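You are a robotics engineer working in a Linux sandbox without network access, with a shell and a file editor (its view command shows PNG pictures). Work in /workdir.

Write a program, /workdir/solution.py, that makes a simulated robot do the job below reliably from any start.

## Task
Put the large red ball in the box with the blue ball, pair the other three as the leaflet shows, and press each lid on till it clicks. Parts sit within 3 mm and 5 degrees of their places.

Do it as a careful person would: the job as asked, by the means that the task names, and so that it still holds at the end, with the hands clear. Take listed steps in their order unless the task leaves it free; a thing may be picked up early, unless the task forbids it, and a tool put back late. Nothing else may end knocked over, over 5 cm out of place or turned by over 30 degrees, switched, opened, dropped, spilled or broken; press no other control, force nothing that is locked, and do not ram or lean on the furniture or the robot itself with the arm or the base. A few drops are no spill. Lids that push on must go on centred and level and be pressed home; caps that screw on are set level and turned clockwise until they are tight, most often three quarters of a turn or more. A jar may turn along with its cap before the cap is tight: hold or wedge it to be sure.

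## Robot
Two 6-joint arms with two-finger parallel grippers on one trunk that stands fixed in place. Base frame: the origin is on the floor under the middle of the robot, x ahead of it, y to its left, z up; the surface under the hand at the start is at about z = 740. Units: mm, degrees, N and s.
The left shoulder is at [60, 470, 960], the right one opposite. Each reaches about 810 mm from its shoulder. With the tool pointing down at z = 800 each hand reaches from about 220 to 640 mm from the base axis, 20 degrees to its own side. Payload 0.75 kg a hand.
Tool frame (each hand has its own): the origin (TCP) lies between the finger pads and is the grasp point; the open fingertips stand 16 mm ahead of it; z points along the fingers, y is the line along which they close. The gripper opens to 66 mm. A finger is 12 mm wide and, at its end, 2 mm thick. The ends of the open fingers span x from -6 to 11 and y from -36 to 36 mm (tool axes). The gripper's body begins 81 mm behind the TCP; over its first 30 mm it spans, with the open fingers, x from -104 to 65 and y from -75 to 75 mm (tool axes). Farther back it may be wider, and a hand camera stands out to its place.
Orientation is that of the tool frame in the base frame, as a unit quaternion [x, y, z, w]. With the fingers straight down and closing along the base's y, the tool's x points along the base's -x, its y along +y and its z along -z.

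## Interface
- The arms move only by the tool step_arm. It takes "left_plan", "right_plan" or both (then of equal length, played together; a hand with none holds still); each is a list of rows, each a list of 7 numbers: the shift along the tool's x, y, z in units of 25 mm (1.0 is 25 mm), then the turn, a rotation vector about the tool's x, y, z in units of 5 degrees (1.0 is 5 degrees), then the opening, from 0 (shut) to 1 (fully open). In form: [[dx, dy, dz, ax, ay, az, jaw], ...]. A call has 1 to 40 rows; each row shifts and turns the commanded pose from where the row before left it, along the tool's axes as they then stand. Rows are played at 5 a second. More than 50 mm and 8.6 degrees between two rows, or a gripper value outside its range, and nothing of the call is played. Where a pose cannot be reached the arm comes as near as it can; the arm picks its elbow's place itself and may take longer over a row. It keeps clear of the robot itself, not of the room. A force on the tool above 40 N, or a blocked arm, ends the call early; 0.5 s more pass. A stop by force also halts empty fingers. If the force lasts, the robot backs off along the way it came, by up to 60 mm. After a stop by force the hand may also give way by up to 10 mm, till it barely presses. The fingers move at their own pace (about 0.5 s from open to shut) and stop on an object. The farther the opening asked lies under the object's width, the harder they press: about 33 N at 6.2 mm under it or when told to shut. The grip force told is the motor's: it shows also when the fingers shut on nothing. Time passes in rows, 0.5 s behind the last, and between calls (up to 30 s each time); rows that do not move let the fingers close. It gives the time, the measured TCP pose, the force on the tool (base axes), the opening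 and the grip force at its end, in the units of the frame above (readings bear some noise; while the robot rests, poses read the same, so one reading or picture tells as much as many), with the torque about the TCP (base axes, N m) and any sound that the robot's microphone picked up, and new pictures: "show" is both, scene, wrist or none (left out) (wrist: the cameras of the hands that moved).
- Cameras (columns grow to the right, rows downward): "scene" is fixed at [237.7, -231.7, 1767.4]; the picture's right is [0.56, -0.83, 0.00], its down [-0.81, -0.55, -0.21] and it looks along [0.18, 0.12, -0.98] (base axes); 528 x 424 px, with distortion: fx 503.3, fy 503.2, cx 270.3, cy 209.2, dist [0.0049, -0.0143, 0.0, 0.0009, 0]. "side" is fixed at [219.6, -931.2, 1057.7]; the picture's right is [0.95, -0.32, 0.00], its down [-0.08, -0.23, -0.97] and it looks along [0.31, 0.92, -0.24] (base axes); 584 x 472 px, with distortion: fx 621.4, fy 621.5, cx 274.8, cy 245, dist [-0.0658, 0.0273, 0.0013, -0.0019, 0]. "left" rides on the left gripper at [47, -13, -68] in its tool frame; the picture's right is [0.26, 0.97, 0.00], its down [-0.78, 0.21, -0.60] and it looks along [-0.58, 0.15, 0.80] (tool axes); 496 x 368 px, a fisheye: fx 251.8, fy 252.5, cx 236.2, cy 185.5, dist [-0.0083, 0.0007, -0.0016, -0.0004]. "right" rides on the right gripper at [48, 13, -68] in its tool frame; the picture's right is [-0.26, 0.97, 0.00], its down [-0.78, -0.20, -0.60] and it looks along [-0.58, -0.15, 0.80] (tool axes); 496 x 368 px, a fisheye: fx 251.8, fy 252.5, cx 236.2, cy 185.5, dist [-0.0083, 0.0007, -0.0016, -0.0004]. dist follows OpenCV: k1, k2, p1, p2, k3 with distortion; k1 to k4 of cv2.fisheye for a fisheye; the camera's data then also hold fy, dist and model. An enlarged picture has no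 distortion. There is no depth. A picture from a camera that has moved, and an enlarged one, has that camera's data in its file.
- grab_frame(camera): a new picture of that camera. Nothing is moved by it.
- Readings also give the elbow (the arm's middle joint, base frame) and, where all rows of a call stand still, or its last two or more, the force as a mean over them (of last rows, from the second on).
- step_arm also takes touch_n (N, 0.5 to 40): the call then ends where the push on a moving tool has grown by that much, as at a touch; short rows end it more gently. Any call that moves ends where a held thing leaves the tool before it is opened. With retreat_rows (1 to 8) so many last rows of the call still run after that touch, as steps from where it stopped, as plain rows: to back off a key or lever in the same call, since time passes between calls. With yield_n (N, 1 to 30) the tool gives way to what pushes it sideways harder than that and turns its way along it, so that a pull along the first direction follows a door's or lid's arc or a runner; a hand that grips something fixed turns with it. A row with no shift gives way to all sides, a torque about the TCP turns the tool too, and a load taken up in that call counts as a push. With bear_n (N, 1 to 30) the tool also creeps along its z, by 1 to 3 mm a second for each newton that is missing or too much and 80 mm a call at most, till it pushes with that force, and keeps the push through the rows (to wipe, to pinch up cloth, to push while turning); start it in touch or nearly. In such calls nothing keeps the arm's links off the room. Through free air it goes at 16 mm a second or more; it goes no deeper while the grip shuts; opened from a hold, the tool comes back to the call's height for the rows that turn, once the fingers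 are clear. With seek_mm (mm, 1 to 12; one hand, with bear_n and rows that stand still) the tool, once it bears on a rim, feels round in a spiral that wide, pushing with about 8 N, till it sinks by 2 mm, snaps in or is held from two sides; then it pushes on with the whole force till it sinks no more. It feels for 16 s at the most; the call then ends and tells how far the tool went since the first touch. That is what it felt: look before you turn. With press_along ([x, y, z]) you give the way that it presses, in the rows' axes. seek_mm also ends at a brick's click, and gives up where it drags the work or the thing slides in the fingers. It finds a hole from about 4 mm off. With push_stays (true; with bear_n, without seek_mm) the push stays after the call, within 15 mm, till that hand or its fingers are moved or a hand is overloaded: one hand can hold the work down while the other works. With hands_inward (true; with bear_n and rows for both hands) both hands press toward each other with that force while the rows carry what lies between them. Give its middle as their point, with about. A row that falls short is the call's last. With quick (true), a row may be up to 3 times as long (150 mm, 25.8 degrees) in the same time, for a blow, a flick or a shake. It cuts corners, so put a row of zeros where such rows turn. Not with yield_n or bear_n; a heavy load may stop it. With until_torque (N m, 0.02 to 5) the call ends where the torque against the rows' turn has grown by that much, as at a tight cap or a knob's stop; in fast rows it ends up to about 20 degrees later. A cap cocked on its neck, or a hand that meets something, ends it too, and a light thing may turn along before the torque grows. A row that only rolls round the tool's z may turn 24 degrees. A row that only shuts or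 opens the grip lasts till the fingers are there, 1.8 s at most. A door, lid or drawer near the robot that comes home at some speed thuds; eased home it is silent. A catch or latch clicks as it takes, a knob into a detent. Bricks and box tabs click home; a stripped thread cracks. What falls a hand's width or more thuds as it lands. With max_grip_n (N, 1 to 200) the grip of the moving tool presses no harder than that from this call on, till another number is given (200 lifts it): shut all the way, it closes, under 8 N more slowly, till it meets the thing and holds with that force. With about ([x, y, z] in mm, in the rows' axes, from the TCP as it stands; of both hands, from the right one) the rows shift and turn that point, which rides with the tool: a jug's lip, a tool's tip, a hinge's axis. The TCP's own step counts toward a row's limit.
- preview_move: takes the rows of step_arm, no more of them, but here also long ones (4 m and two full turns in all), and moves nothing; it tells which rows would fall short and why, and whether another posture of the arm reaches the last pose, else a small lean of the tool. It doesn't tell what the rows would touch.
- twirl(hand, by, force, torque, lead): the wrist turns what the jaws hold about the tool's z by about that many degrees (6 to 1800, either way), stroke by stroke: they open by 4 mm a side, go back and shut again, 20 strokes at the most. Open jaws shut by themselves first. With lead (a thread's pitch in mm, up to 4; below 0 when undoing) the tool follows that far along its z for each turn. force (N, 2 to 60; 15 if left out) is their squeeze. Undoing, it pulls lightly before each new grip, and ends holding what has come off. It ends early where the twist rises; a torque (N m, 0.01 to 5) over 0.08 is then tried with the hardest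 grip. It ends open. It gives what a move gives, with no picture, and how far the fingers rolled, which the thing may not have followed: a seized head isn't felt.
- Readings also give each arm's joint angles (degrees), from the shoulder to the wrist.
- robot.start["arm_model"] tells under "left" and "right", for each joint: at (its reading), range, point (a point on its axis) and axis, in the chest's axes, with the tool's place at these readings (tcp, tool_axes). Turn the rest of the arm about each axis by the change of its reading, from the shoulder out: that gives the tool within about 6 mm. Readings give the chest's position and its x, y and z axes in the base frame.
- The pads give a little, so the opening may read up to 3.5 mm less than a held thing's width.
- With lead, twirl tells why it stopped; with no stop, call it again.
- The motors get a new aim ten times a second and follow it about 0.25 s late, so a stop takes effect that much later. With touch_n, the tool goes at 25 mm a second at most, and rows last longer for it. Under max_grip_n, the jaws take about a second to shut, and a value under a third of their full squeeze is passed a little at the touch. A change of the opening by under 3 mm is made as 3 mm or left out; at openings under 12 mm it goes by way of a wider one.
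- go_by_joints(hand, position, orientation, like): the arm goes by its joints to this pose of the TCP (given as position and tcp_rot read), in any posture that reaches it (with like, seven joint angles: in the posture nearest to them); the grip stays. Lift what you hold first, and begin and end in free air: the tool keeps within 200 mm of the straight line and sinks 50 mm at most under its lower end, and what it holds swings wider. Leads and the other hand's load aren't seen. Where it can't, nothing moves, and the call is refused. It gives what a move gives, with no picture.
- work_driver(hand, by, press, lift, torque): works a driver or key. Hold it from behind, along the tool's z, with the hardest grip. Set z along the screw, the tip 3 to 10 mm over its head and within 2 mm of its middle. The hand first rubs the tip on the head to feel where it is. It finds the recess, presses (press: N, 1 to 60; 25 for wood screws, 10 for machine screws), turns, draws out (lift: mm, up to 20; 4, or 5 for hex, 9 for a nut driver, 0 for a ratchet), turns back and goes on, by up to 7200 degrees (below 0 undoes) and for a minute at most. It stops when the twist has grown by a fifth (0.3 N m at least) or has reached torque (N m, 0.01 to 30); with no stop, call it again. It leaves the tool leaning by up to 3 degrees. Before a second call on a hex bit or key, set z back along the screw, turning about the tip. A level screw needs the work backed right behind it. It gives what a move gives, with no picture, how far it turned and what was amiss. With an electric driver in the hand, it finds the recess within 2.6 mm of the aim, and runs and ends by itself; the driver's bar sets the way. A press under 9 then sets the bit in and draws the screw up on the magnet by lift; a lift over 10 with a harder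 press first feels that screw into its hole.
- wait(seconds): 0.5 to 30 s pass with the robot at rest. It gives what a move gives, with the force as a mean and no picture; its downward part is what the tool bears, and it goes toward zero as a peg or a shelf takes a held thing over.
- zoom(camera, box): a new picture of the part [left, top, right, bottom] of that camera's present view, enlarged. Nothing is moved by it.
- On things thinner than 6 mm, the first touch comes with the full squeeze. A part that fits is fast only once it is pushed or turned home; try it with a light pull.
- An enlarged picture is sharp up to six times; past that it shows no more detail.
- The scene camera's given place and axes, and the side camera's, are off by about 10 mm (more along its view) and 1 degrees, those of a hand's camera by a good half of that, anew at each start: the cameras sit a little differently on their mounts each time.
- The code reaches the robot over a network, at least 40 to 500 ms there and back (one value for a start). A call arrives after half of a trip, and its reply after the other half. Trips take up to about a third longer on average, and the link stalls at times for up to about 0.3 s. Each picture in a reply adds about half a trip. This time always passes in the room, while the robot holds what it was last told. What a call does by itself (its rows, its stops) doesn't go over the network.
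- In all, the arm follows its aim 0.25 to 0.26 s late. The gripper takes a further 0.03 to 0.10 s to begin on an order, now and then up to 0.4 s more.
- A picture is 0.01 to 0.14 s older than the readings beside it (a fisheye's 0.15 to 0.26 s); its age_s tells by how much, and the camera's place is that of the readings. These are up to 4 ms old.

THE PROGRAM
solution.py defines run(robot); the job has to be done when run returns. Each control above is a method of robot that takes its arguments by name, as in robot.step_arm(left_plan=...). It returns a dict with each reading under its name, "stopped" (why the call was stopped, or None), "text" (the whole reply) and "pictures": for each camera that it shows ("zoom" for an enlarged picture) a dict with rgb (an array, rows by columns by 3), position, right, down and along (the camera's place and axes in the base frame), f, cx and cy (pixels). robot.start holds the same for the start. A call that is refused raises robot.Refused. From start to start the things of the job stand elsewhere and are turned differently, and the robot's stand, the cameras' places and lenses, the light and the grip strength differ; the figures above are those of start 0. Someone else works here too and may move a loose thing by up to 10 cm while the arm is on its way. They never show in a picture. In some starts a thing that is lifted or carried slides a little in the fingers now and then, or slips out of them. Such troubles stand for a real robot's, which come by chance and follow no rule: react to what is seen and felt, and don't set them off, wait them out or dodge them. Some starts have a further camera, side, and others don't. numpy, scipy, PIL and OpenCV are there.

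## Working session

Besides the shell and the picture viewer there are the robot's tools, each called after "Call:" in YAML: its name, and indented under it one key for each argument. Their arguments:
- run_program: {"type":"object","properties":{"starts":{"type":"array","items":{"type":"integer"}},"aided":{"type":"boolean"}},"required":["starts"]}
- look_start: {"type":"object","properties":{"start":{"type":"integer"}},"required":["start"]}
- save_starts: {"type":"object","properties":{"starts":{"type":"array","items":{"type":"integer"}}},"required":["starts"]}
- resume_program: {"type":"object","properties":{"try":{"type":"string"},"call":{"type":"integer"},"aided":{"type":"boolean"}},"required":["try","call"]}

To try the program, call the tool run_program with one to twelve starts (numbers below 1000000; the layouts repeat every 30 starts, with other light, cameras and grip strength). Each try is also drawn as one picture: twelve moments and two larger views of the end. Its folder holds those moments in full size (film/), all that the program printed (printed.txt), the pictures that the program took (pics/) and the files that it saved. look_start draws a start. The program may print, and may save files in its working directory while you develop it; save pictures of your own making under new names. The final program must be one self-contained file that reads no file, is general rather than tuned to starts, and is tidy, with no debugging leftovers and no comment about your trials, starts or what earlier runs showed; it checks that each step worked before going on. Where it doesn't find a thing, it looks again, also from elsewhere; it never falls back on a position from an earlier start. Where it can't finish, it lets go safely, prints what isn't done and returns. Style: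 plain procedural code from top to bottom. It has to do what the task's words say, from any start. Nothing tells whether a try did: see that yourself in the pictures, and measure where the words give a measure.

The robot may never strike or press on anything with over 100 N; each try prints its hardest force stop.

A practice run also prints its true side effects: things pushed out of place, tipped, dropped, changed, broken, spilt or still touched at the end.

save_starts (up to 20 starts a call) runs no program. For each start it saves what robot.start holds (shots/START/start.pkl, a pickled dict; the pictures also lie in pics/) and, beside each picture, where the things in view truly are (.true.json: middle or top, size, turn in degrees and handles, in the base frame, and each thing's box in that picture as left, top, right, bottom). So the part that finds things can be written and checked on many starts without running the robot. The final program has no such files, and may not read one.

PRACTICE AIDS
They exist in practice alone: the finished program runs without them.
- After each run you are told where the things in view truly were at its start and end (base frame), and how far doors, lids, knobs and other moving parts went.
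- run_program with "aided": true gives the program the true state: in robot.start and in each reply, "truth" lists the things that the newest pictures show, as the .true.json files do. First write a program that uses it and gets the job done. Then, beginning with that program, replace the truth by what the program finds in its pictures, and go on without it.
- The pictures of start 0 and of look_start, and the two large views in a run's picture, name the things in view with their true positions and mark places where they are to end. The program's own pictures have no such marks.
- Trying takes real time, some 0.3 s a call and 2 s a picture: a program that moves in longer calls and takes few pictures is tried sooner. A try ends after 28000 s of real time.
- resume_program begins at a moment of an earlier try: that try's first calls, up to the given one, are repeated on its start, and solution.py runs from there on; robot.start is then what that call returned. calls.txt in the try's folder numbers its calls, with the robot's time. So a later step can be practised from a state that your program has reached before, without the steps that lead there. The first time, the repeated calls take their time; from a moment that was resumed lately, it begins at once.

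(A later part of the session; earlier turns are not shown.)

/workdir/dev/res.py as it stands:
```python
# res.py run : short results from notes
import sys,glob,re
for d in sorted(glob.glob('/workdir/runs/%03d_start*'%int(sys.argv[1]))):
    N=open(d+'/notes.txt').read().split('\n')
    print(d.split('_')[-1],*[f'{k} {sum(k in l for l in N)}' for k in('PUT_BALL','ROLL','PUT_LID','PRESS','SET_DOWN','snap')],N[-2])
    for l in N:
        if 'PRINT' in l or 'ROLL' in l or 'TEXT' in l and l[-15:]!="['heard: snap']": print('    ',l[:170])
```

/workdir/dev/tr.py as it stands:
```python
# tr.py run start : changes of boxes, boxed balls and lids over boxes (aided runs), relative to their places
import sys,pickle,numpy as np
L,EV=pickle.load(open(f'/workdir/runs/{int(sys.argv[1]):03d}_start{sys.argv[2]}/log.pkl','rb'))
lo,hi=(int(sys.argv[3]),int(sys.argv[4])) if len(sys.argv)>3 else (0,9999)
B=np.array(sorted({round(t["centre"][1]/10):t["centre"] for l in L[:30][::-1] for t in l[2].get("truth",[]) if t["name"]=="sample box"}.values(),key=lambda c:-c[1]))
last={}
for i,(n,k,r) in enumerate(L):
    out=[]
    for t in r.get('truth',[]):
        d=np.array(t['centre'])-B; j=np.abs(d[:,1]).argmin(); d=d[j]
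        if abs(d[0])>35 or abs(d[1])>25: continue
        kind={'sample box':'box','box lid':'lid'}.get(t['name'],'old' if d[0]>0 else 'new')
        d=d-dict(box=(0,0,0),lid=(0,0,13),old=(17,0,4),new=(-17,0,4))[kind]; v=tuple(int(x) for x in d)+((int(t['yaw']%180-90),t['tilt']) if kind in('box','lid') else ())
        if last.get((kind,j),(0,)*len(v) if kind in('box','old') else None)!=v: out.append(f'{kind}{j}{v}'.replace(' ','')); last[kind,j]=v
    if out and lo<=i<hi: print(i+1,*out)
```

```bash
cd /workdir && python3 dev/res.py 32; python3 dev/tr.py 32 14 | grep -E "(new|old|lid|box)1" | tr '\n' ';'; echo; python3 dev/tr.py 32 19 | grep -E "(new|old|lid|box)2" | tr '\n' ';'; echo; grep -h -B1 SEEK runs/032*/notes.txt | grep " ball " | awk '{a[$3]=a[$3]" "$4} END{for(k in a) print k,a[k]}'
```

```text
start11 PUT_BALL 4 ROLL 0 PUT_LID 4 PRESS 4 SET_DOWN 1 snap 4 [334] cpu 47.87
start12 PUT_BALL 4 ROLL 0 PUT_LID 4 PRESS 4 SET_DOWN 1 snap 4 [322] cpu 47.23
start13 PUT_BALL 4 ROLL 0 PUT_LID 4 PRESS 4 SET_DOWN 2 snap 4 [381] cpu 50.09
start14 PUT_BALL 4 ROLL 0 PUT_LID 5 PRESS 4 SET_DOWN 2 snap 4 [365] cpu 56.52
     [295] PRINT Trying again: right hand: it does not get to its place
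start18 PUT_BALL 4 ROLL 0 PUT_LID 4 PRESS 4 SET_DOWN 2 snap 4 [338] cpu 55.84
start19 PUT_BALL 4 ROLL 0 PUT_LID 4 PRESS 4 SET_DOWN 1 snap 4 [321] cpu 51.03
83 new1(0,0,45);84 new1(1,0,29);85 new1(1,0,30);86 new1(1,-1,17);87 new1(2,0,17);88 new1(0,1,16);89 new1(-1,-2,16);90 new1(0,-1,16);91 new1(0,0,15);92 new1(2,-2,19);93 new1(0,0,16);95 old1(-1,0,0) new1(0,0,0);290 lid1(1,-1,35,0,1);291 lid1(0,-1,22,0,1);293 box1(0,-1,0,0,0) lid1(0,-1,6,0,1);294 box1(0,0,0,0,0) old1(-1,-1,0) new1(0,-6,0) lid1(0,1,16,0,0);295 lid1(1,1,19,0,1);296 lid1(0,0,35,0,1);337 lid1(0,0,41,0,0);338 lid1(0,0,23,0,0);340 lid1(1,0,12,0,1);341 lid1(-1,0,9,0,0);342 lid1(0,-1,12,0,1);344 lid1(0,1,10,0,1);345 lid1(-2,2,9,0,0);346 lid1(1,0,11,0,1);347 lid1(0,0,11,0,1);348 lid1(1,-1,12,0,1);349 lid1(0,0,11,0,1);351 lid1(0,-1,1,0,0);358 lid1(0,0,1,0,0);359 box1(-1,0,0,0,0) new1(-1,-6,0) lid1(-1,0,1,0,0);361 lid1(-1,0,0,0,0);362 old1(-1,0,0) new1(-1,-5,0) lid1(-1,0,-1,0,0);363 box1(0,0,0,0,0) lid1(0,0,0,0,0);
49 new2(-1,-1,48);50 new2(0,-1,29);52 new2(1,0,18);53 new2(1,-1,18);54 new2(1,-1,0);131 new2(-4,4,41);132 new2(1,-1,0) new3(1,0,41);245 lid2(2,1,41,0,1);246 lid2(1,-2,24,0,0);248 old2(-1,0,0) new2(1,-2,0) lid2(-1,-1,7,0,1);249 lid2(0,-1,10,0,0);250 lid2(1,1,11,0,0);251 lid2(1,0,11,0,0);253 lid2(-1,0,1,0,0);260 new2(1,-1,0);262 box2(-1,0,0,0,0);263 new2(1,-2,0) lid2(-1,0,0,0,1);264 lid2(-1,-1,-1,0,0);265 box2(0,0,0,0,0) old2(0,0,0) new2(1,-1,0) lid2(0,0,0,0,0);266 old2(-1,0,0) new2(1,-2,0);
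orange  0.86 0.83 0.77 0.84 0.78 0.78
red  0.63 0.83 0.83 0.73 0.73 0.72 0.69 0.74 0.74 0.78 0.79 0.78 0.67 0.70 0.70 0.60 0.70 0.70
white  0.91 0.90 0.90 0.91 0.83 0.83 0.91 0.85 0.76 0.77 0.87 0.88 0.88 0.90 0.93 0.83 0.83 0.89 0.84 0.84
yellow  0.81 0.87 0.87 0.68 0.80 0.80 0.73 0.78 0.78 0.81 0.84 0.84 0.69 0.79 0.79 0.69 0.81 0.81
pink  0.81 0.90 0.87 0.87 0.87 0.89 0.80 0.81 0.86 0.83 0.84 0.91 0.85 0.85 0.90 0.84 0.84 0.78 0.90 0.90
black  0.63 0.00 0.56 0.55 0.58 0.62
green  0.74 0.69 0.63 0.68 0.64 0.60
blue  0.80 0.82 0.78 0.81 0.77 0.84
```

```bash
cd /workdir && wc -l src/* && cat src/p1* src/p2*
```

```text
  221 src/p1_geometry.py
  202 src/p2_edges.py
  249 src/p3_finding.py
  343 src/p4_arms.py
  190 src/p5_planning.py
  432 src/p6_job.py
 1637 total
"""Pairs the loose balls with those in the sample boxes and presses the four lids on."""
import cv2
import numpy as np
from scipy.optimize import linear_sum_assignment
from scipy.spatial.transform import Rotation

# The leaflet's steps in their order: (loose ball, the boxed ball that it joins).
PAIRS = (("red", "blue"), ("yellow", "green"), ("white", "orange"), ("pink", "black"))
HANDS = ("left", "right")
SIDE = {"left": 1, "right": -1}

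# Sizes in mm. Heights on the rack are counted from the table.
TABLE = 740.0
BALL = 11.0
BOX_Y = (120.0, 40.0, -40.0, -120.0)
SEAT_X, SEAT_Z = 16.5, 23.0
SHOULDER_Z, RIM_Z = 22.0, 30.0
LID = np.array([37.0, 24.0, 9.4])
PLATE_X, PLATE = -12.7, np.array([62.2, 165.0, 8.0])
TAB_AT, TAB = ((-2.0, 176.0, 0.0), (-2.0, -176.0, 0.0)), np.array([12.0, 12.0, 6.0])
BOARD = np.array([40.0, 102.0, 6.0])
LEAFLET_HALF, LEAFLET_SLOPE = 205.0, 62.0
UP = np.array([0.0, 0.0, 1.0])

# The arms: widest opening, the frame between the fingertips, and figures for the six joints in degrees.
OPEN = 66.0
TIPS = np.array([[1, 0, 0, 3.3], [0, 1, 0, 0], [0, 0, 1, 16], [0, 0, 0, 1]])
KINK = np.array([0, 11.25, -11.25, 0, 0, 0])
GIVE = np.array([0.3, 0.22, 0.3, 0.7, 0.7, 0.7])
SAG = np.array([0, -0.14, -0.2, -0.7, -0.7, 0])
DRAG = np.array([0.22, 0.15, 0.15, 0.15, 0.15, 0.4])
DRAG_PER_LOAD = np.array([0, 0.08, 0.09, 0.1, 0.1, 0])
SCATTER = np.array([0.07, 0.13, 0.2, 0.12, 0.2, 0.16])
LEAST_STEP = np.array([0.025, 0.03, 0.06, 0.1, 0.1, 0.2])
AIM_LIMITS = np.array([[-170, -80, 8, -173, 1, -174], [170, 80.8, 160, 173, 125, 174]])
PLAN_LIMITS = np.array([[-150, -50, 14, -115, 8, -169], [150, 80, 150, 115, 118, 169]])
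PLAN_EASE = np.array([20, 8, 25, 30, 15, 15])

# Planning: the fingertips' height on their way, and the cost of a pose that is at a limit.
CARRY_Z = TABLE + 62
BALL_OPENING, BALL_DEPTH, LID_OPENING = 33.0, 4.5, 58.0
BALL_LEAVE, LID_LEAVE = 14.0, 11.5
AT_LIMIT, DETOUR = 10.0, 2.5

# Tints under white light, each scaled to its largest channel.
TABLE_TINT = np.array([1.0, 0.915, 0.76])
TINTS = {"red": (1, 0.17, 0.15), "yellow": (1, 0.84, 0.2), "white": (1, 0.99, 0.97), "pink": (1, 0.61, 0.76),
         "blue": (0.17, 0.41, 1), "green": (0.16, 1, 0.4), "orange": (1, 0.5, 0.24), "black": (1, 1, 1)}


# ---------------------------------------------------------------- poses

def turn(vector):
    return Rotation.from_rotvec(vector, degrees=True).as_matrix()


def turn_of(matrix):
    return Rotation.from_matrix(matrix).as_rotvec(degrees=True)


def about_y(angle):
    c, s = np.cos(np.radians(angle)), np.sin(np.radians(angle))
    return np.array([[c, 0, s], [0, 1, 0], [-s, 0, c]])


def about_z(angle):
    c, s = np.cos(np.radians(angle)), np.sin(np.radians(angle))
    return np.array([[c, -s, 0], [s, c, 0], [0, 0, 1]])


def pose(position, axes=np.eye(3)):
    frame = np.eye(4)
    frame[:3, :3], frame[:3, 3] = axes, position
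    return frame


def inverse(frame):
    return pose(-frame[:3, 3] @ frame[:3, :3], frame[:3, :3].T)


def apply(frame, points):
    return np.asarray(points, float) @ frame[:3, :3].T + frame[:3, 3]


def raised(frame, height):
    return pose(height * UP) @ frame


def corners(frame, half_x, half_y):
    return apply(frame, [[x, y, 0] for x in (-half_x, half_x) for y in (-half_y, half_y)])


def nudge(step, centre):
    """The motion that turns by step[3:] about centre and shifts by step[:3]."""
    axes = turn(step[3:])
    return pose(centre - axes @ centre + step[:3], axes)


def gap(frame, other):
    """Shift and turn that lead from other to frame."""
    return np.r_[frame[:3, 3] - other[:3, 3], turn_of(frame[:3, :3] @ other[:3, :3].T)]


def heading(frame):
    return np.degrees(np.arctan2(frame[1, 0], frame[0, 0]))


def tilt(frame):
    return np.degrees(np.arccos(np.clip(frame[2, 2], -1, 1)))


def unit(vectors):
    return vectors / (np.linalg.norm(vectors, axis=-1, keepdims=True) + 1e-12)


def first(pair):
    return pair[0]


def length(vector):
    return float(np.linalg.norm(vector))


# ---------------------------------------------------------------- cameras

def told_camera(picture):
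    axes = np.array([picture["right"], picture["down"], picture["along"]]).T
    return pose(picture["position"], Rotation.from_matrix(axes).as_matrix())


def project(picture, points):
    """Pixels of points that are given in the camera's frame."""
    x, y, z = points[..., 0], points[..., 1], points[..., 2]
    if picture.get("model") == "fisheye":
        k = picture["dist"]
        radius = np.hypot(x, y) + 1e-9
        angle = np.arctan2(radius, z)
        a2 = np.minimum(angle * angle, 2.5)
        scale = angle * (1 + a2 * (k[0] + a2 * (k[1] + a2 * (k[2] + a2 * k[3])))) / radius
        x, y = x * scale, y * scale
    else:
        z = np.maximum(z, 1.0)
        x, y = x / z, y / z
        if picture.get("dist") is not None:
            k1, k2, p1, p2, k3 = picture["dist"]
            r2 = np.minimum(x * x + y * y, 1.0)
            gain = 1 + r2 * (k1 + r2 * (k2 + r2 * k3))
            x, y = (x * gain + 2 * p1 * x * y + p2 * (r2 + 2 * x * x),
                    y * gain + 2 * p2 * x * y + p1 * (r2 + 2 * y * y))
    return np.stack([picture["cx"] + picture["f"] * x,
                     picture["cy"] + picture.get("fy", picture["f"]) * y], -1)


def rays(picture, pixels):
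    """Unit directions in the camera's frame for pixels."""
    focal = np.array([picture["f"], picture.get("fy", picture["f"])])
    pixels = np.asarray(pixels, float)
    flat = (pixels - [picture["cx"], picture["cy"]]) / focal
    for _ in range(6):
        if picture.get("model") == "fisheye":
            angle = np.linalg.norm(flat, axis=-1, keepdims=True)
            ray = np.concatenate([unit(flat) * np.sin(angle), np.cos(angle)], -1)
        else:
            ray = unit(np.concatenate([flat, np.ones_like(flat[..., :1])], -1))
        flat = flat + (pixels - project(picture, 1000 * ray)) / focal
    return ray


def pixels_of(picture, points):
    return project(picture, apply(inverse(picture["camera"]), points))


def on_level(picture, pixels, height):
    """Where the rays of these pixels meet a level plane."""
    camera = picture["camera"]
    ray = rays(picture, pixels) @ camera[:3, :3].T
    return camera[:3, 3] + ray * ((height - camera[2, 3]) / np.minimum(ray[..., 2:], -1e-3))


def sample(image, pixels):
    """Interpolated values of an image at pixels."""
    flat = np.asarray(pixels, np.float32).reshape(-1, 1, 2)
    parts = [cv2.remap(image, flat[i:i + 30000], None, cv2.INTER_LINEAR, borderMode=cv2.BORDER_REPLICATE)
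             for i in range(0, len(flat), 30000)]
    return np.concatenate(parts or [np.zeros(0)]).reshape(np.shape(pixels)[:-1] + image.shape[2:])


def in_view(picture, pixels):
    """Which pixels lie in the picture and are hidden neither by a finger nor by the lens's rim."""
    rows, columns = picture["free"].shape
    u = np.clip(np.rint(pixels[..., 0]), 0, columns - 1).astype(int)
    v = np.clip(np.rint(pixels[..., 1]), 0, rows - 1).astype(int)
    return picture["free"][v, u]


def disc(radius):
    return cv2.getStructuringElement(cv2.MORPH_ELLIPSE, (2 * int(radius) + 1,) * 2)


def prepared(picture, balance=1.0):
    """Adds the layers that edges are sought in: brightness, warmth, and lack of the lids' tinge."""
    picture = dict(picture)
    rgb = cv2.GaussianBlur(np.asarray(picture["rgb"] * balance, np.float32), (0, 0), 0.6)
    rgb /= np.percentile(rgb.mean(2), 85) + 1e-6
    free = np.zeros(rgb.shape[:2], bool)
    free[3:-3, 3:-3] = True
    if picture.get("model") == "fisheye":
        v, u = np.indices(free.shape)
        free &= np.hypot(u - picture["cx"], v - picture["cy"]) < 1.05 * picture["f"]
    picture.update(colour=rgb, layers=np.dstack([rgb.mean(2), 3 * warmth(rgb), -7 * tinge(rgb)]), free=free,
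                   camera=told_camera(picture), balance=balance)
    return picture


def warmth(rgb):
    return (rgb[..., 0] - 0.5 * (rgb[..., 1] + rgb[..., 2])) / (rgb.mean(-1) + 0.1)


def tinge(rgb):
    """The green tinge of the clear lids; tan and grey things have none."""
    return rgb @ np.float32([-0.72, 1.04, -0.32]) / (np.maximum(rgb.mean(-1), 0.5) + 0.1)


# ---------------------------------------------------------------- edge models and their fit

def edge_points(start, end, higher, layer, spacing, weight=1.0):
    """Rows of: point, direction, side on which the layer is higher, layer, weight."""
    start, end = np.array(start, float), np.array(end, float)
    count = max(2, int(length(end - start) / spacing))
    points = start + np.outer((np.arange(count) + 0.5) / count, end - start)
    return np.c_[points, np.tile(np.r_[unit(end - start), higher, layer, weight], (count, 1))]


def rectangle_points(centre, half_x, half_y, inside, layer, spacing, weight=1.0):
    corners = np.array(centre) + np.array([[-1, -1, 0], [1, -1, 0], [1, 1, 0], [-1, 1, 0]]) * [half_x, half_y, 0]
    inward = np.array([[0, 1, 0], [-1, 0, 0], [0, -1, 0], [1, 0, 0]])
    return np.vstack([edge_points(corners[i], corners[(i + 1) % 4], inside * inward[i], layer, spacing, weight)
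                      for i in range(4)])


def hidden_by_block(points, eye, low, high):
    way = eye - points
    way = np.where(np.abs(way) < 1e-9, 1e-9, way)
    a, b = (np.array(low) - points) / way, (np.array(high) - points) / way
    enter, leave = np.minimum(a, b).max(1), np.maximum(a, b).min(1)
    return (enter < leave) & (leave > 0) & (enter < 1)


def hidden_by_ball(points, eye, centre, radius):
    way = unit(eye - points)
    along = ((centre - points) * way).sum(1)
    return (along > 0) & (np.linalg.norm(points + along[:, None] * way - centre, axis=1) < radius)


def rack_edges(eye, lidded=()):
    """The rack's edges that can be seen from eye, all in the rack's frame."""
    parts = [rectangle_points((PLATE_X, 0, PLATE[2]), *PLATE[:2], -1, 1, 6, 0.5),
             rectangle_points((PLATE_X, 0, 0), *PLATE[:2], -1, 1, 6, 0.3)]
    parts[0] = parts[0][((eye - parts[0][:, :3]) * parts[0][:, 6:9]).sum(1) < 0]
    blocks = [((-74.7, -164.8, 0.1), (49.3, 164.8, 7.8))]
    for box, y in enumerate(BOX_Y):
        parts.append(rectangle_points((-58.1, y, 8.1), 13, 28, 1, 0, 3))
        rim = rectangle_points((0, y, RIM_Z), 33.2, 20.2, 1, 0, 2.5)
        outward = -((eye - rim[:, :3]) * rim[:, 6:9]).sum(1) / (eye[2] - RIM_Z)
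        parts.append(rim[(outward > 0.1) | (outward < -0.6)])
        parts.append(rectangle_points((0, y, RIM_Z - 0.2), 29.8, 16.8, -1, 0, 2.5, 0.6))
        if box not in lidded:
            parts.append(rectangle_points((0, y, SHOULDER_Z), 37, 24, 1, 0, 3))
        blocks += [((-41.5, y - 28.5, 8), (41.5, y + 28.5, 15)), ((-36.8, y - 23.8, 8), (36.8, y + 23.8, 21.8)),
                   ((-33.4, y - 20.4, 8), (33.4, y + 20.4, 29.6))]
    edges = np.vstack(parts)
    for low, high in blocks:
        edges = edges[~hidden_by_block(edges[:, :3], eye, low, high)]
    for centre in [np.array([x, y, SEAT_Z]) for x in (-SEAT_X, SEAT_X) for y in BOX_Y]:
        edges = edges[~hidden_by_ball(edges[:, :3], eye, centre, BALL + 0.7)]
    return edges


def ball_edges(eye):
    """The outline of a ball that lies at the origin."""
    toward = unit(eye)
    across = unit(np.cross(toward, np.eye(3)[np.abs(toward).argmin()]))
    angles = np.linspace(0, 2 * np.pi, 90, endpoint=False)[:, None]
    spoke = np.cos(angles) * across + np.sin(angles) * np.cross(toward, across)
    sine = min(BALL / length(eye), 0.9)
    points = BALL * (sine * toward + np.sqrt(1 - sine * sine) * spoke)
    return np.c_[points, np.cross(toward, spoke), spoke, np.full(90, 3), np.ones(90)]


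def lid_edges(eye, layer):
    """The outline of a lid that lies at the origin. Its clear walls do not show at a grazing angle."""
    parts = []
    for axis in range(3):
        along, one, other = np.roll(np.eye(3), axis, 0)
        for a in (one, -one):
            for b in (other, -other):
                middle, half = (a + b) * LID, along * (LID - 1)
                shows = [unit(eye - face * LID) @ face > (0 if face[2] else 0.35) for face in (a, b)]
                if shows[0] != shows[1]:
                    parts.append(edge_points(middle - half, middle + half, a + b, layer, 1.0))
    return np.vstack(parts)


def finger_section(opening, back, side):
    """Corners of a finger's cross-section, that far back from its tip, in the frame between the tips."""
    inner, outer = opening / 2 + 0.099 * back, opening / 2 + 1.93 + 0.426 * min(back, 58)
    front, rear = 4.9 + 0.202 * back + 0.8 * max(back - 54, 0), -4.9 - 0.361 * back
    return np.array([[front, side * outer, -back], [front, side * inner, -back],
                     [rear, side * inner, -back], [rear, side * outer, -back]])


def finger_edges(opening):
    parts = []
    for side in (-1, 1):
        tip, near, far = (finger_section(opening, back, side) for back in (0, 1, 36))
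        parts += [edge_points(near[0], far[0], (0, side, 0), 0, 1.0), edge_points(near[2], far[2], (-1, 0, 0), 0, 1.0),
                  edge_points(tip[1] - [1, 0, 0], tip[2] + [1, 0, 0], (0, 0, 1), 0, 0.6)]
    return np.vstack(parts)


def edge_view(picture, seen, edges):
    """Pixels of edge points, and the normals there that point to the higher side."""
    at, ahead, beside = (project(picture, apply(seen, edges[:, :3] + 0.2 * offset))
                         for offset in (0, edges[:, 3:6], edges[:, 6:9]))
    normal = unit(ahead - at) @ np.array([[0, 1], [-1, 0]])
    return at, normal * np.sign(((beside - at) * normal).sum(1, keepdims=True))


def edge_slopes(picture, at, normal, layer, reach):
    """How strongly an edge shows along each normal, in half pixels from -reach to reach.

    Layers 0 and 1 have to rise; at a lid's edge (2) the warmth rises as the tinge ends; 3 is any change of colour.
    """
    steps = np.arange(-reach - 1, reach + 1.1, 0.5)
    line = at[:, None] + steps[None, :, None] * normal[:, None]
    along = (normal @ np.array([[0, 1], [-1, 0]]))[:, None]
    taps = 1.7 * np.arange(-3, 4) if layer[0] == 2 else (-1.5, 0, 1.5)
    values = np.mean([sample(picture["colour" if layer[0] == 3 else "layers"], line + k * along) for k in taps], 0)
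    if layer[0] == 3:
        light = values ** 2.2 / (2.2 * values.mean(1, keepdims=True) ** 1.2 + 0.05)
        return steps[2:-2], np.linalg.norm(light[:, 4:] - light[:, :-4], axis=2)
    rise = values[:, 4:] - values[:, :-4]
    if layer[0] == 2:
        both = np.maximum(rise[..., 1:].sum(2), 0) * np.maximum(rise[..., 2] - 0.02, 0)
        no_glare = np.clip(2 - rise[..., 0] / 0.1, 0, 1)
        return steps[2:-2], 1.4 * np.sqrt(both) * no_glare
    return steps[2:-2], rise[np.arange(len(at)), :, layer.astype(int)]


def refine_fit(picture, seen, guess, model, centre, spread, reaches):
    """Pulls the pose of a model in the camera's frame onto the edges in the picture."""
    failed = dict(seen=seen, score=0.0, share=0.0, count=0, doubt=np.diag(spread ** 2))
    for reach in reaches:
        edges = model(inverse(seen)[:3, 3])
        at, normal = edge_view(picture, seen, edges)
        keep = in_view(picture, at)
        edges, at, normal = edges[keep], at[keep], normal[keep]
        if len(edges) < 20:
            return failed
        steps, slope = edge_slopes(picture, at, normal, edges[:, 9], reach + 1)
        before, middle, after = slope[:, :-2], slope[:, 1:-1], slope[:, 2:]
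        strength = np.where((middle >= before) & (middle > after), np.clip(middle / 0.12 - 0.15, 0, 1), 0)
        offsets = steps[1:-1] + 0.25 * (before - after) / np.minimum(before - 2 * middle + after, -1e-6)
        offsets = np.where(strength > 0, offsets, 0)
        jacobian = np.stack([((project(picture, apply(seen @ nudge(0.05 * step, centre), edges[:, :3])) - at)
                              * normal).sum(1) / 0.05 for step in np.eye(6)], 1)
        so_far = gap(inverse(guess) @ seen @ pose(centre), pose(centre))
        step, index = np.zeros(6), np.arange(len(at))
        for width in (0.7 * reach, 0.5 * reach, 0.35 * reach):
            miss = offsets - (jacobian @ step)[:, None]
            liking = strength / (1 + (miss / width) ** 2) ** 2
            best = liking.argmax(1)
            weight = liking[index, best] * edges[:, 10]
            normal_matrix = jacobian.T @ (jacobian * weight[:, None]) + np.diag(spread ** -2.0)
            step = np.linalg.solve(normal_matrix, jacobian.T @ (weight * offsets[index, best]) - so_far / spread ** 2)
        seen = seen @ nudge(step, centre)
    penalty = 0.3 * (((so_far + step) / spread) ** 2).sum()
    return dict(seen=seen, score=weight.sum() - penalty, share=weight.sum() / edges[:, 10].sum(), count=len(edges),
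                doubt=np.linalg.inv(normal_matrix))


def likely_poses(picture, guess, model, centre, spread, wanted):
    """Poses about the guess at which the model lies on edges, found by a shrinking random search."""
    edges = model(inverse(guess)[:3, 3])
    at, normal = edge_view(picture, guess, edges)
    size = np.array(picture["free"].shape[::-1])
    near = np.flatnonzero((np.abs(at - size / 2) < size / 2 + 20).all(1))
    near = near[::max(1, len(near) // 250)]
    if len(near) < 20:
        return []
    edges, normal = edges[near], normal[near]
    layer, index = edges[:, 9].astype(int), np.arange(len(edges))
    random = np.random.default_rng(0)
    steps = random.normal(size=(1500, 6)) * spread
    for blur, scatter in ((3.0, 0.25), (2.0, 0.1), (1.3, 0.0)):
        layers = cv2.GaussianBlur(picture["layers"], (0, 0), blur)
        points = np.einsum("nij,mj->nmi", turn(steps[:, 3:]), edges[:, :3] - centre) + centre + steps[:, None, :3]
        at = project(picture, apply(guess, points))
        slope = sum(sample(np.gradient(layers, axis=1 - axis), at)[:, index, layer] * normal[:, axis]
                    for axis in (0, 1))
        score = (np.clip(slope * blur / 0.06, -0.5, 1) * in_view(picture, at) * edges[:, 10]).sum(1)
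        order = np.argsort(0.3 * ((steps / spread) ** 2).sum(1) - score)[:40]
        steps, at = steps[order], at[order]
        if scatter:
            steps = np.vstack([steps, np.repeat(steps, 15, 0) + random.normal(size=(600, 6)) * spread * scatter])
    chosen = []
    for i in range(len(steps)):
        if len(chosen) < wanted and all(np.abs(at[i] - at[j]).mean() > 1.5 for j in chosen):
            chosen.append(i)
    return [guess @ nudge(steps[i], centre) for i in chosen]


def fit_model(picture, guess, model, centre, spread, enough):
    """Best pose of a model in the camera's frame; spread is the guess's doubt in mm and degrees about centre."""
    centre, spread = np.array(centre, float), np.array(spread, float)
    reaches = (8, 6, 4, 3, 2.5, 2.5)
    best = refine_fit(picture, guess, guess, model, centre, spread, reaches)
    if best["share"] < enough:
        for start in likely_poses(picture, guess, model, centre, spread, 4):
            fit = refine_fit(picture, start, guess, model, centre, spread, reaches[1:])
            if fit["score"] > best["score"]:
                best = fit
    return best
```

```bash
cd /workdir && cat src/p3*
```

```text
# ---------------------------------------------------------------- finding things in a picture

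def flat_view(picture, frame, half_x, half_y, step):
    """The picture as it falls on the x-y plane of a frame, with the place of each cell."""
    x, y = np.mgrid[-half_x:half_x + 0.01:step, -half_y:half_y + 0.01:step]
    places = apply(frame, np.dstack([x, y, 0 * x]))
    pixels = pixels_of(picture, places)
    return dict(rgb=sample(picture["colour"], pixels), seen=in_view(picture, pixels), places=places, step=step)


def table_view(picture, height, step):
    """A view from above of the whole work area, in which the table has a brightness of 1, no warmth and no tinge."""
    view = flat_view(picture, pose([500, 0, TABLE + height]), 340, 560, step)
    view["seen"] &= unit(picture["camera"][:3, 3] - view["places"])[..., 2] > 0.62
    tan = view["rgb"][view["seen"] & (np.abs(warmth(view["rgb"]) - 0.17) < 0.06)]
    tan = tan if len(tan) > 50 else TABLE_TINT[None]
    light = np.percentile(tan.mean(1), 60)
    view["rgb"] /= light
    view["warmth"], view["tinge"] = (kind(view["rgb"]) - np.median(kind(tan / light)) for kind in (warmth, tinge))
    return view


def colour_balance(picture):
    """Gains that give the table, the commonest light colour in the work area, its tint under white light."""
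    view = flat_view(prepared(picture), pose([450, 50, TABLE]), 170, 380, 5)
    colours = view["rgb"][view["seen"]]
    colours = colours[colours.mean(1) > 0.6 * np.percentile(colours.mean(1), 85)]
    tints = colours / colours.mean(1, keepdims=True)
    alike = np.linalg.norm(tints[::40, None] - tints[None], axis=2) < 0.03
    votes = alike.sum(1) * (warmth(tints[::40]) > np.percentile(warmth(tints), 5) + 0.06)
    return TABLE_TINT / np.median(tints[alike[votes.argmax()]], axis=0)


def likeness(rgb, colour):
    """How well colours suit a ball, from 0 to 1."""
    top = rgb.max(-1)
    miss = np.linalg.norm(rgb / (top[..., None] + 1e-6) - np.float32(TINTS[colour]), axis=-1)
    if colour == "white":
        return np.clip(1.8 - miss / 0.11, 0, 1) * np.clip((top - 0.45) / 0.3, 0, 1)
    if colour == "black":
        return np.clip(1.5 - miss / 0.3, 0, 1) * np.clip((0.6 - top) / 0.15, 0, 1)
    return np.clip(1.6 - miss / 0.17, 0, 1) * np.clip(top / 0.2, 0, 1)


def within(view, frame, half_x, half_y):
    local = apply(inverse(frame), view["places"])
    return (np.abs(local[..., 0]) < half_x) & (np.abs(local[..., 1]) < half_y)


def coolness(view):
    """1 where a cell is light and greyer than the table, as paper and the lids are; 0.5 where that can't be told."""
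    known = view["seen"] & (view["rgb"].mean(2) > 0.35)
    return np.where(known, np.clip((-view["warmth"] - 0.025) / 0.045, 0, 1), 0.5)


def pattern_scores(view, layer, pattern, size, angles):
    """For each cell, the best agreement of a turned pattern(x, y) with a layer, and the angle of that."""
    cells = int(size / view["step"])
    x, y = np.mgrid[-cells:cells + 1, -cells:cells + 1] * view["step"]
    scores = []
    for angle in np.radians(angles):
        kernel = pattern(x * np.cos(angle) + y * np.sin(angle), y * np.cos(angle) - x * np.sin(angle))
        kernel = np.where(kernel > 0, kernel / kernel[kernel > 0].sum(), kernel / -kernel[kernel < 0].sum())
        scores.append(cv2.filter2D(np.float32(layer), -1, np.float32(kernel), borderType=cv2.BORDER_CONSTANT))
    return np.max(scores, 0), np.asarray(angles)[np.argmax(scores, 0)]


def peaks(score, apart, count):
    """The cells of the highest scores that lie some cells apart."""
    score, found = np.float32(score).copy(), []
    for _ in range(count):
        cell = np.unravel_index(score.argmax(), score.shape)
        found.append(cell)
        cv2.circle(score, (int(cell[1]), int(cell[0])), int(apart), -9.0, -1)
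    return found


def rack_pattern(x, y):
    across = np.abs(y % 80 - 40)
    plate = (np.abs(x + 12.5) < 62) & (np.abs(y) < 165)
    label = (np.abs(x + 58) < 13) & (across < 28)
    wall = (np.abs(x) < 37) & (across < 24) & ((np.abs(x) > 29) | (across > 16))
    return plate * (2.0 * (label | wall) - 1)


def find_rack(picture):
    """The rack's frame on the table as this camera's data have it, or None."""
    view = table_view(picture, 18, 3.0)
    layer = np.clip(view["rgb"].mean(2), 0.6, 1.5) * view["seen"]
    score, angle = pattern_scores(view, layer, rack_pattern, 185, np.arange(-45, 46, 3))
    fits = []
    for cell in peaks(score, 12, 3):
        guess = pose([*view["places"][cell][:2], TABLE], about_z(angle[cell]))
        fits.append(fit_model(picture, inverse(picture["camera"]) @ guess, rack_edges, (0, 0, 20),
                              (6, 6, 15, 0.8, 0.8, 2), 0.9))
    fit = max(fits, key=lambda one: one["score"])
    return picture["camera"] @ fit["seen"] if fit["share"] > 0.5 else None


def leaflet_pattern(x, y):
    paper = (x > 0) & (x < 25) & (np.abs(y) < LEAFLET_HALF)
    return 2.0 * paper - ((np.abs(x) < 25) & (np.abs(y) < LEAFLET_HALF + 40))


def find_leaflet(picture, rack):
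    """The middle of the standing leaflet's foot, with x pointing behind it, or None."""
    view = table_view(picture, 0, 3.0)
    behind = apply(inverse(rack), view["places"])[..., 0] > 60
    score, angle = pattern_scores(view, coolness(view) * behind, leaflet_pattern, 250, np.arange(-40, 41, 1.5))
    cell = peaks(score * within(view, rack, 400, 280), 1, 1)[0]
    return pose(view["places"][cell], about_z(angle[cell])) if score[cell] > 0.45 else None


def board_pattern(x, y):
    outside = np.maximum(np.abs(x) - BOARD[0], np.abs(y) - BOARD[1])
    return 2.0 * (outside < 0) - (outside < 10)


def find_board(picture):
    """The frame of the low wooden board that is meant for the loose balls, or None."""
    view = table_view(picture, BOARD[2], 3.0)
    layer = np.clip(view["warmth"] / 0.05 - 0.7, 0, 1) * view["seen"]
    score, angle = pattern_scores(view, layer, board_pattern, 130, np.arange(-45, 46, 3))
    cell = peaks(score, 1, 1)[0]
    return pose([*view["places"][cell][:2], TABLE], about_z(angle[cell])) if score[cell] > 0.5 else None


def on_leaflet(view, leaflet):
    if leaflet is None:
        return np.zeros(view["seen"].shape, bool)
    local = apply(inverse(leaflet), view["places"])
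    return (local[..., 0] > -3) & (np.abs(local[..., 1]) < LEAFLET_HALF + 8 + 0.8 * local[..., 0])


def find_boxes(picture, rack):
    """For each colour, the number of the box that it belongs in, from the balls that lie there at the start."""
    patches = [flat_view(picture, rack @ pose([SEAT_X, y, SEAT_Z]), 6, 6, 1.0)["rgb"] for y in BOX_Y]
    suits = np.array([[likeness(patch, boxed).mean() for patch in patches] for _, boxed in PAIRS])
    return {colour: int(box) for pair, box in zip(PAIRS, linear_sum_assignment(-suits)[1]) for colour in pair}


def lid_pattern(x, y):
    outside = np.maximum(np.abs(x) - LID[0], np.abs(y) - LID[1])
    return 1.0 * (outside < 0) - ((outside > 4) & (outside < 12))


def over_rack(rack, places, margin):
    local = apply(inverse(rack), places)
    return (np.abs(local[..., :2] - [PLATE_X, 0]) < PLATE[:2] + margin).all(-1)


def fit_lid(picture, rack, guess, spread):
    """A lid's frame near the guess, and the share of its outline that was found."""
    behind = on_level(picture, pixels_of(picture, corners(guess, LID[0], LID[1])), TABLE + 8)
    layer = 2 if over_rack(rack, behind, 0).any() else 1
    fit = fit_model(picture, inverse(picture["camera"]) @ guess, lambda eye: lid_edges(eye, layer), (0, 0, 0), spread,
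                    0.85)
    return picture["camera"] @ fit["seen"], fit["share"] * (fit["count"] > 70)


def find_lids(picture, rack, leaflet, covered):
    """Frames of the lids that are not pressed on yet: greyer than the table, or greener than the rack."""
    view = table_view(picture, LID[2], 2.0)
    layer = np.where(over_rack(rack, view["places"], 3), np.clip(view["tinge"] / 0.02 - 0.4, 0, 1), coolness(view))
    layer[on_leaflet(view, leaflet)] = 0
    for box in covered:
        top = on_level(picture, pixels_of(picture, apply(rack, [0, BOX_Y[box], RIM_Z])), TABLE + LID[2])
        layer[within(view, pose(top, rack[:3, :3]), LID[0] + 6, LID[1] + 6)] = 0
    score, angle = pattern_scores(view, layer, lid_pattern, 62, np.arange(-90, 90, 6))
    lids = []
    for cell in peaks(score, 22, 10):
        place, axes = view["places"][cell], about_z(angle[cell])
        if score[cell] > 0.6 and not over_rack(rack, place, 0):
            lid, share = fit_lid(picture, rack, pose(place, axes), (3, 3, 0.5, 0.1, 0.1, 4))
            lids += [lid] * int(score[cell] + 0.3 * share > 0.9)
        elif score[cell] > 0.35 and over_rack(rack, place, 0) and picture["name"] == "scene":
            place = on_level(picture, pixels_of(picture, place), TABLE + RIM_Z + 4)
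            lid, share = fit_lid(picture, rack, pose(place, axes), (3, 3, 2, 1, 1, 4))
            lids += [lid] * int(score[cell] + share > 0.9)
    return lids[:len(BOX_Y) - len(covered)]


def find_spots(picture, rack, half_x, half_y, angles, lifted_lid=None):
    """Frames on the bare, even table near the rack with room for a thing of this size, the most central first."""
    view = table_view(picture, 0, 3.0)
    light = cv2.blur(view["rgb"].mean(2), (2, 2))
    bare = view["seen"] & (np.abs(cv2.blur(view["warmth"], (2, 2))) < 0.045)
    bare &= (np.hypot(*np.gradient(light)) < 0.06) & (light > 0.6)
    if lifted_lid is not None:
        bare |= within(view, lifted_lid, LID[0] + 8, LID[1] + 8) & (view["warmth"] < 0.045)
    bare &= within(view, rack, 232, 300) & ~over_rack(rack, view["places"], 2)
    x, y = np.mgrid[-24:25, -24:25] * view["step"]
    spots = []
    for angle in angles:
        kernel = np.float32((np.abs(np.dstack([x, y, 0 * x]) @ about_z(angle))[..., :2] <= [half_x, half_y]).all(2))
        taken = cv2.filter2D(np.float32(~bare), -1, kernel)
        score = np.where(taken < 1.5, 1000 - np.linalg.norm(view["places"][..., :2] - [rack[0, 3] - 120, 0], axis=2), 0)
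        spots += [(-score[cell], pose(view["places"][cell], about_z(angle)))
                  for cell in peaks(score, 8, 20) if score[cell] > 0]
    return [spot for _, spot in sorted(spots, key=first)]


def ball_scores(view, colour, radius):
    """For each cell, how much it looks like the middle of a round thing of that colour."""
    cells = int(1.7 * radius / view["step"])
    x, y = np.mgrid[-cells:cells + 1, -cells:cells + 1] * view["step"]
    far, angle = np.hypot(x, y) / radius, np.arctan2(y, x)
    smooth = cv2.GaussianBlur(view["rgb"], (0, 0), 0.7 / view["step"])
    gx, gy = (np.gradient(smooth, view["step"], axis=axis) for axis in (0, 1))
    power = (gx * gx + gy * gy).sum(2) + 0.02 ** 2
    ring = np.exp(-((far - 1) / 0.1) ** 2)
    ring, core = ring / ring.sum(), (far < 0.8) / (far < 0.8).sum()
    rounded = sum(cv2.filter2D(np.float32(field.sum(2) / power * view["seen"]), -1, np.float32(ring * wave))
                  for field, wave in ((gx * gx - gy * gy, np.cos(2 * angle)), (2 * gx * gy, np.sin(2 * angle))))
    coloured = cv2.filter2D(np.float32(likeness(view["rgb"], colour) * view["seen"]), -1, np.float32(core))
    return np.maximum(rounded, 0) * coloured


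def ball_candidates(view, colour, rack, leaflet):
    """The likeliest places of a ball in a view of the whole work area."""
    score = ball_scores(view, colour, BALL) * ~on_leaflet(view, leaflet)
    for tab in TAB_AT:
        score[within(view, rack @ pose(tab), 9, 9)] *= 0.5
    cells = peaks(score, BALL / view["step"], 3)
    return [view["places"][cell] for cell in cells if score[cell] > max(0.1, 0.5 * score[cells[0]])]


def fit_ball(picture, colour, near, reach, depth):
    """How plainly a ball shows, and its middle; it is sought up to reach across the line of sight, depth along it."""
    camera = picture["camera"]
    sight = unit(near - camera[:3, 3])
    across = unit(np.cross(camera[:3, 1], sight))
    axes = np.c_[across, np.cross(sight, across), sight]
    distance = length(near - camera[:3, 3])
    view = flat_view(picture, pose(near, axes), reach + 16, reach + 16, 0.6)
    view["rgb"] /= np.clip(np.percentile(view["rgb"].mean(2), 65), 0.5, 1)
    inside = np.linalg.norm(view["places"] - near, axis=2) <= reach
    top, guess = 0.0, near
    for scale in 1 + np.array([0, -0.75, 0.75, -1.5, 1.5]) * depth / distance:
        score = ball_scores(view, colour, BALL / scale) * inside
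        cell = peaks(score, 1, 1)[0]
        if score[cell] > top + 0.02:
            top, guess = float(score[cell]), camera[:3, 3] + scale * (view["places"][cell] - camera[:3, 3])
    seen = inverse(camera) @ pose(guess, axes)
    fit = refine_fit(picture, seen, seen, ball_edges, np.zeros(3), np.array([2, 2, depth, 0.01, 0.01, 0.01]),
                     (4, 3, 2, 2))
    return top * (fit["share"] > 0.3), (camera @ fit["seen"])[:3, 3]
```

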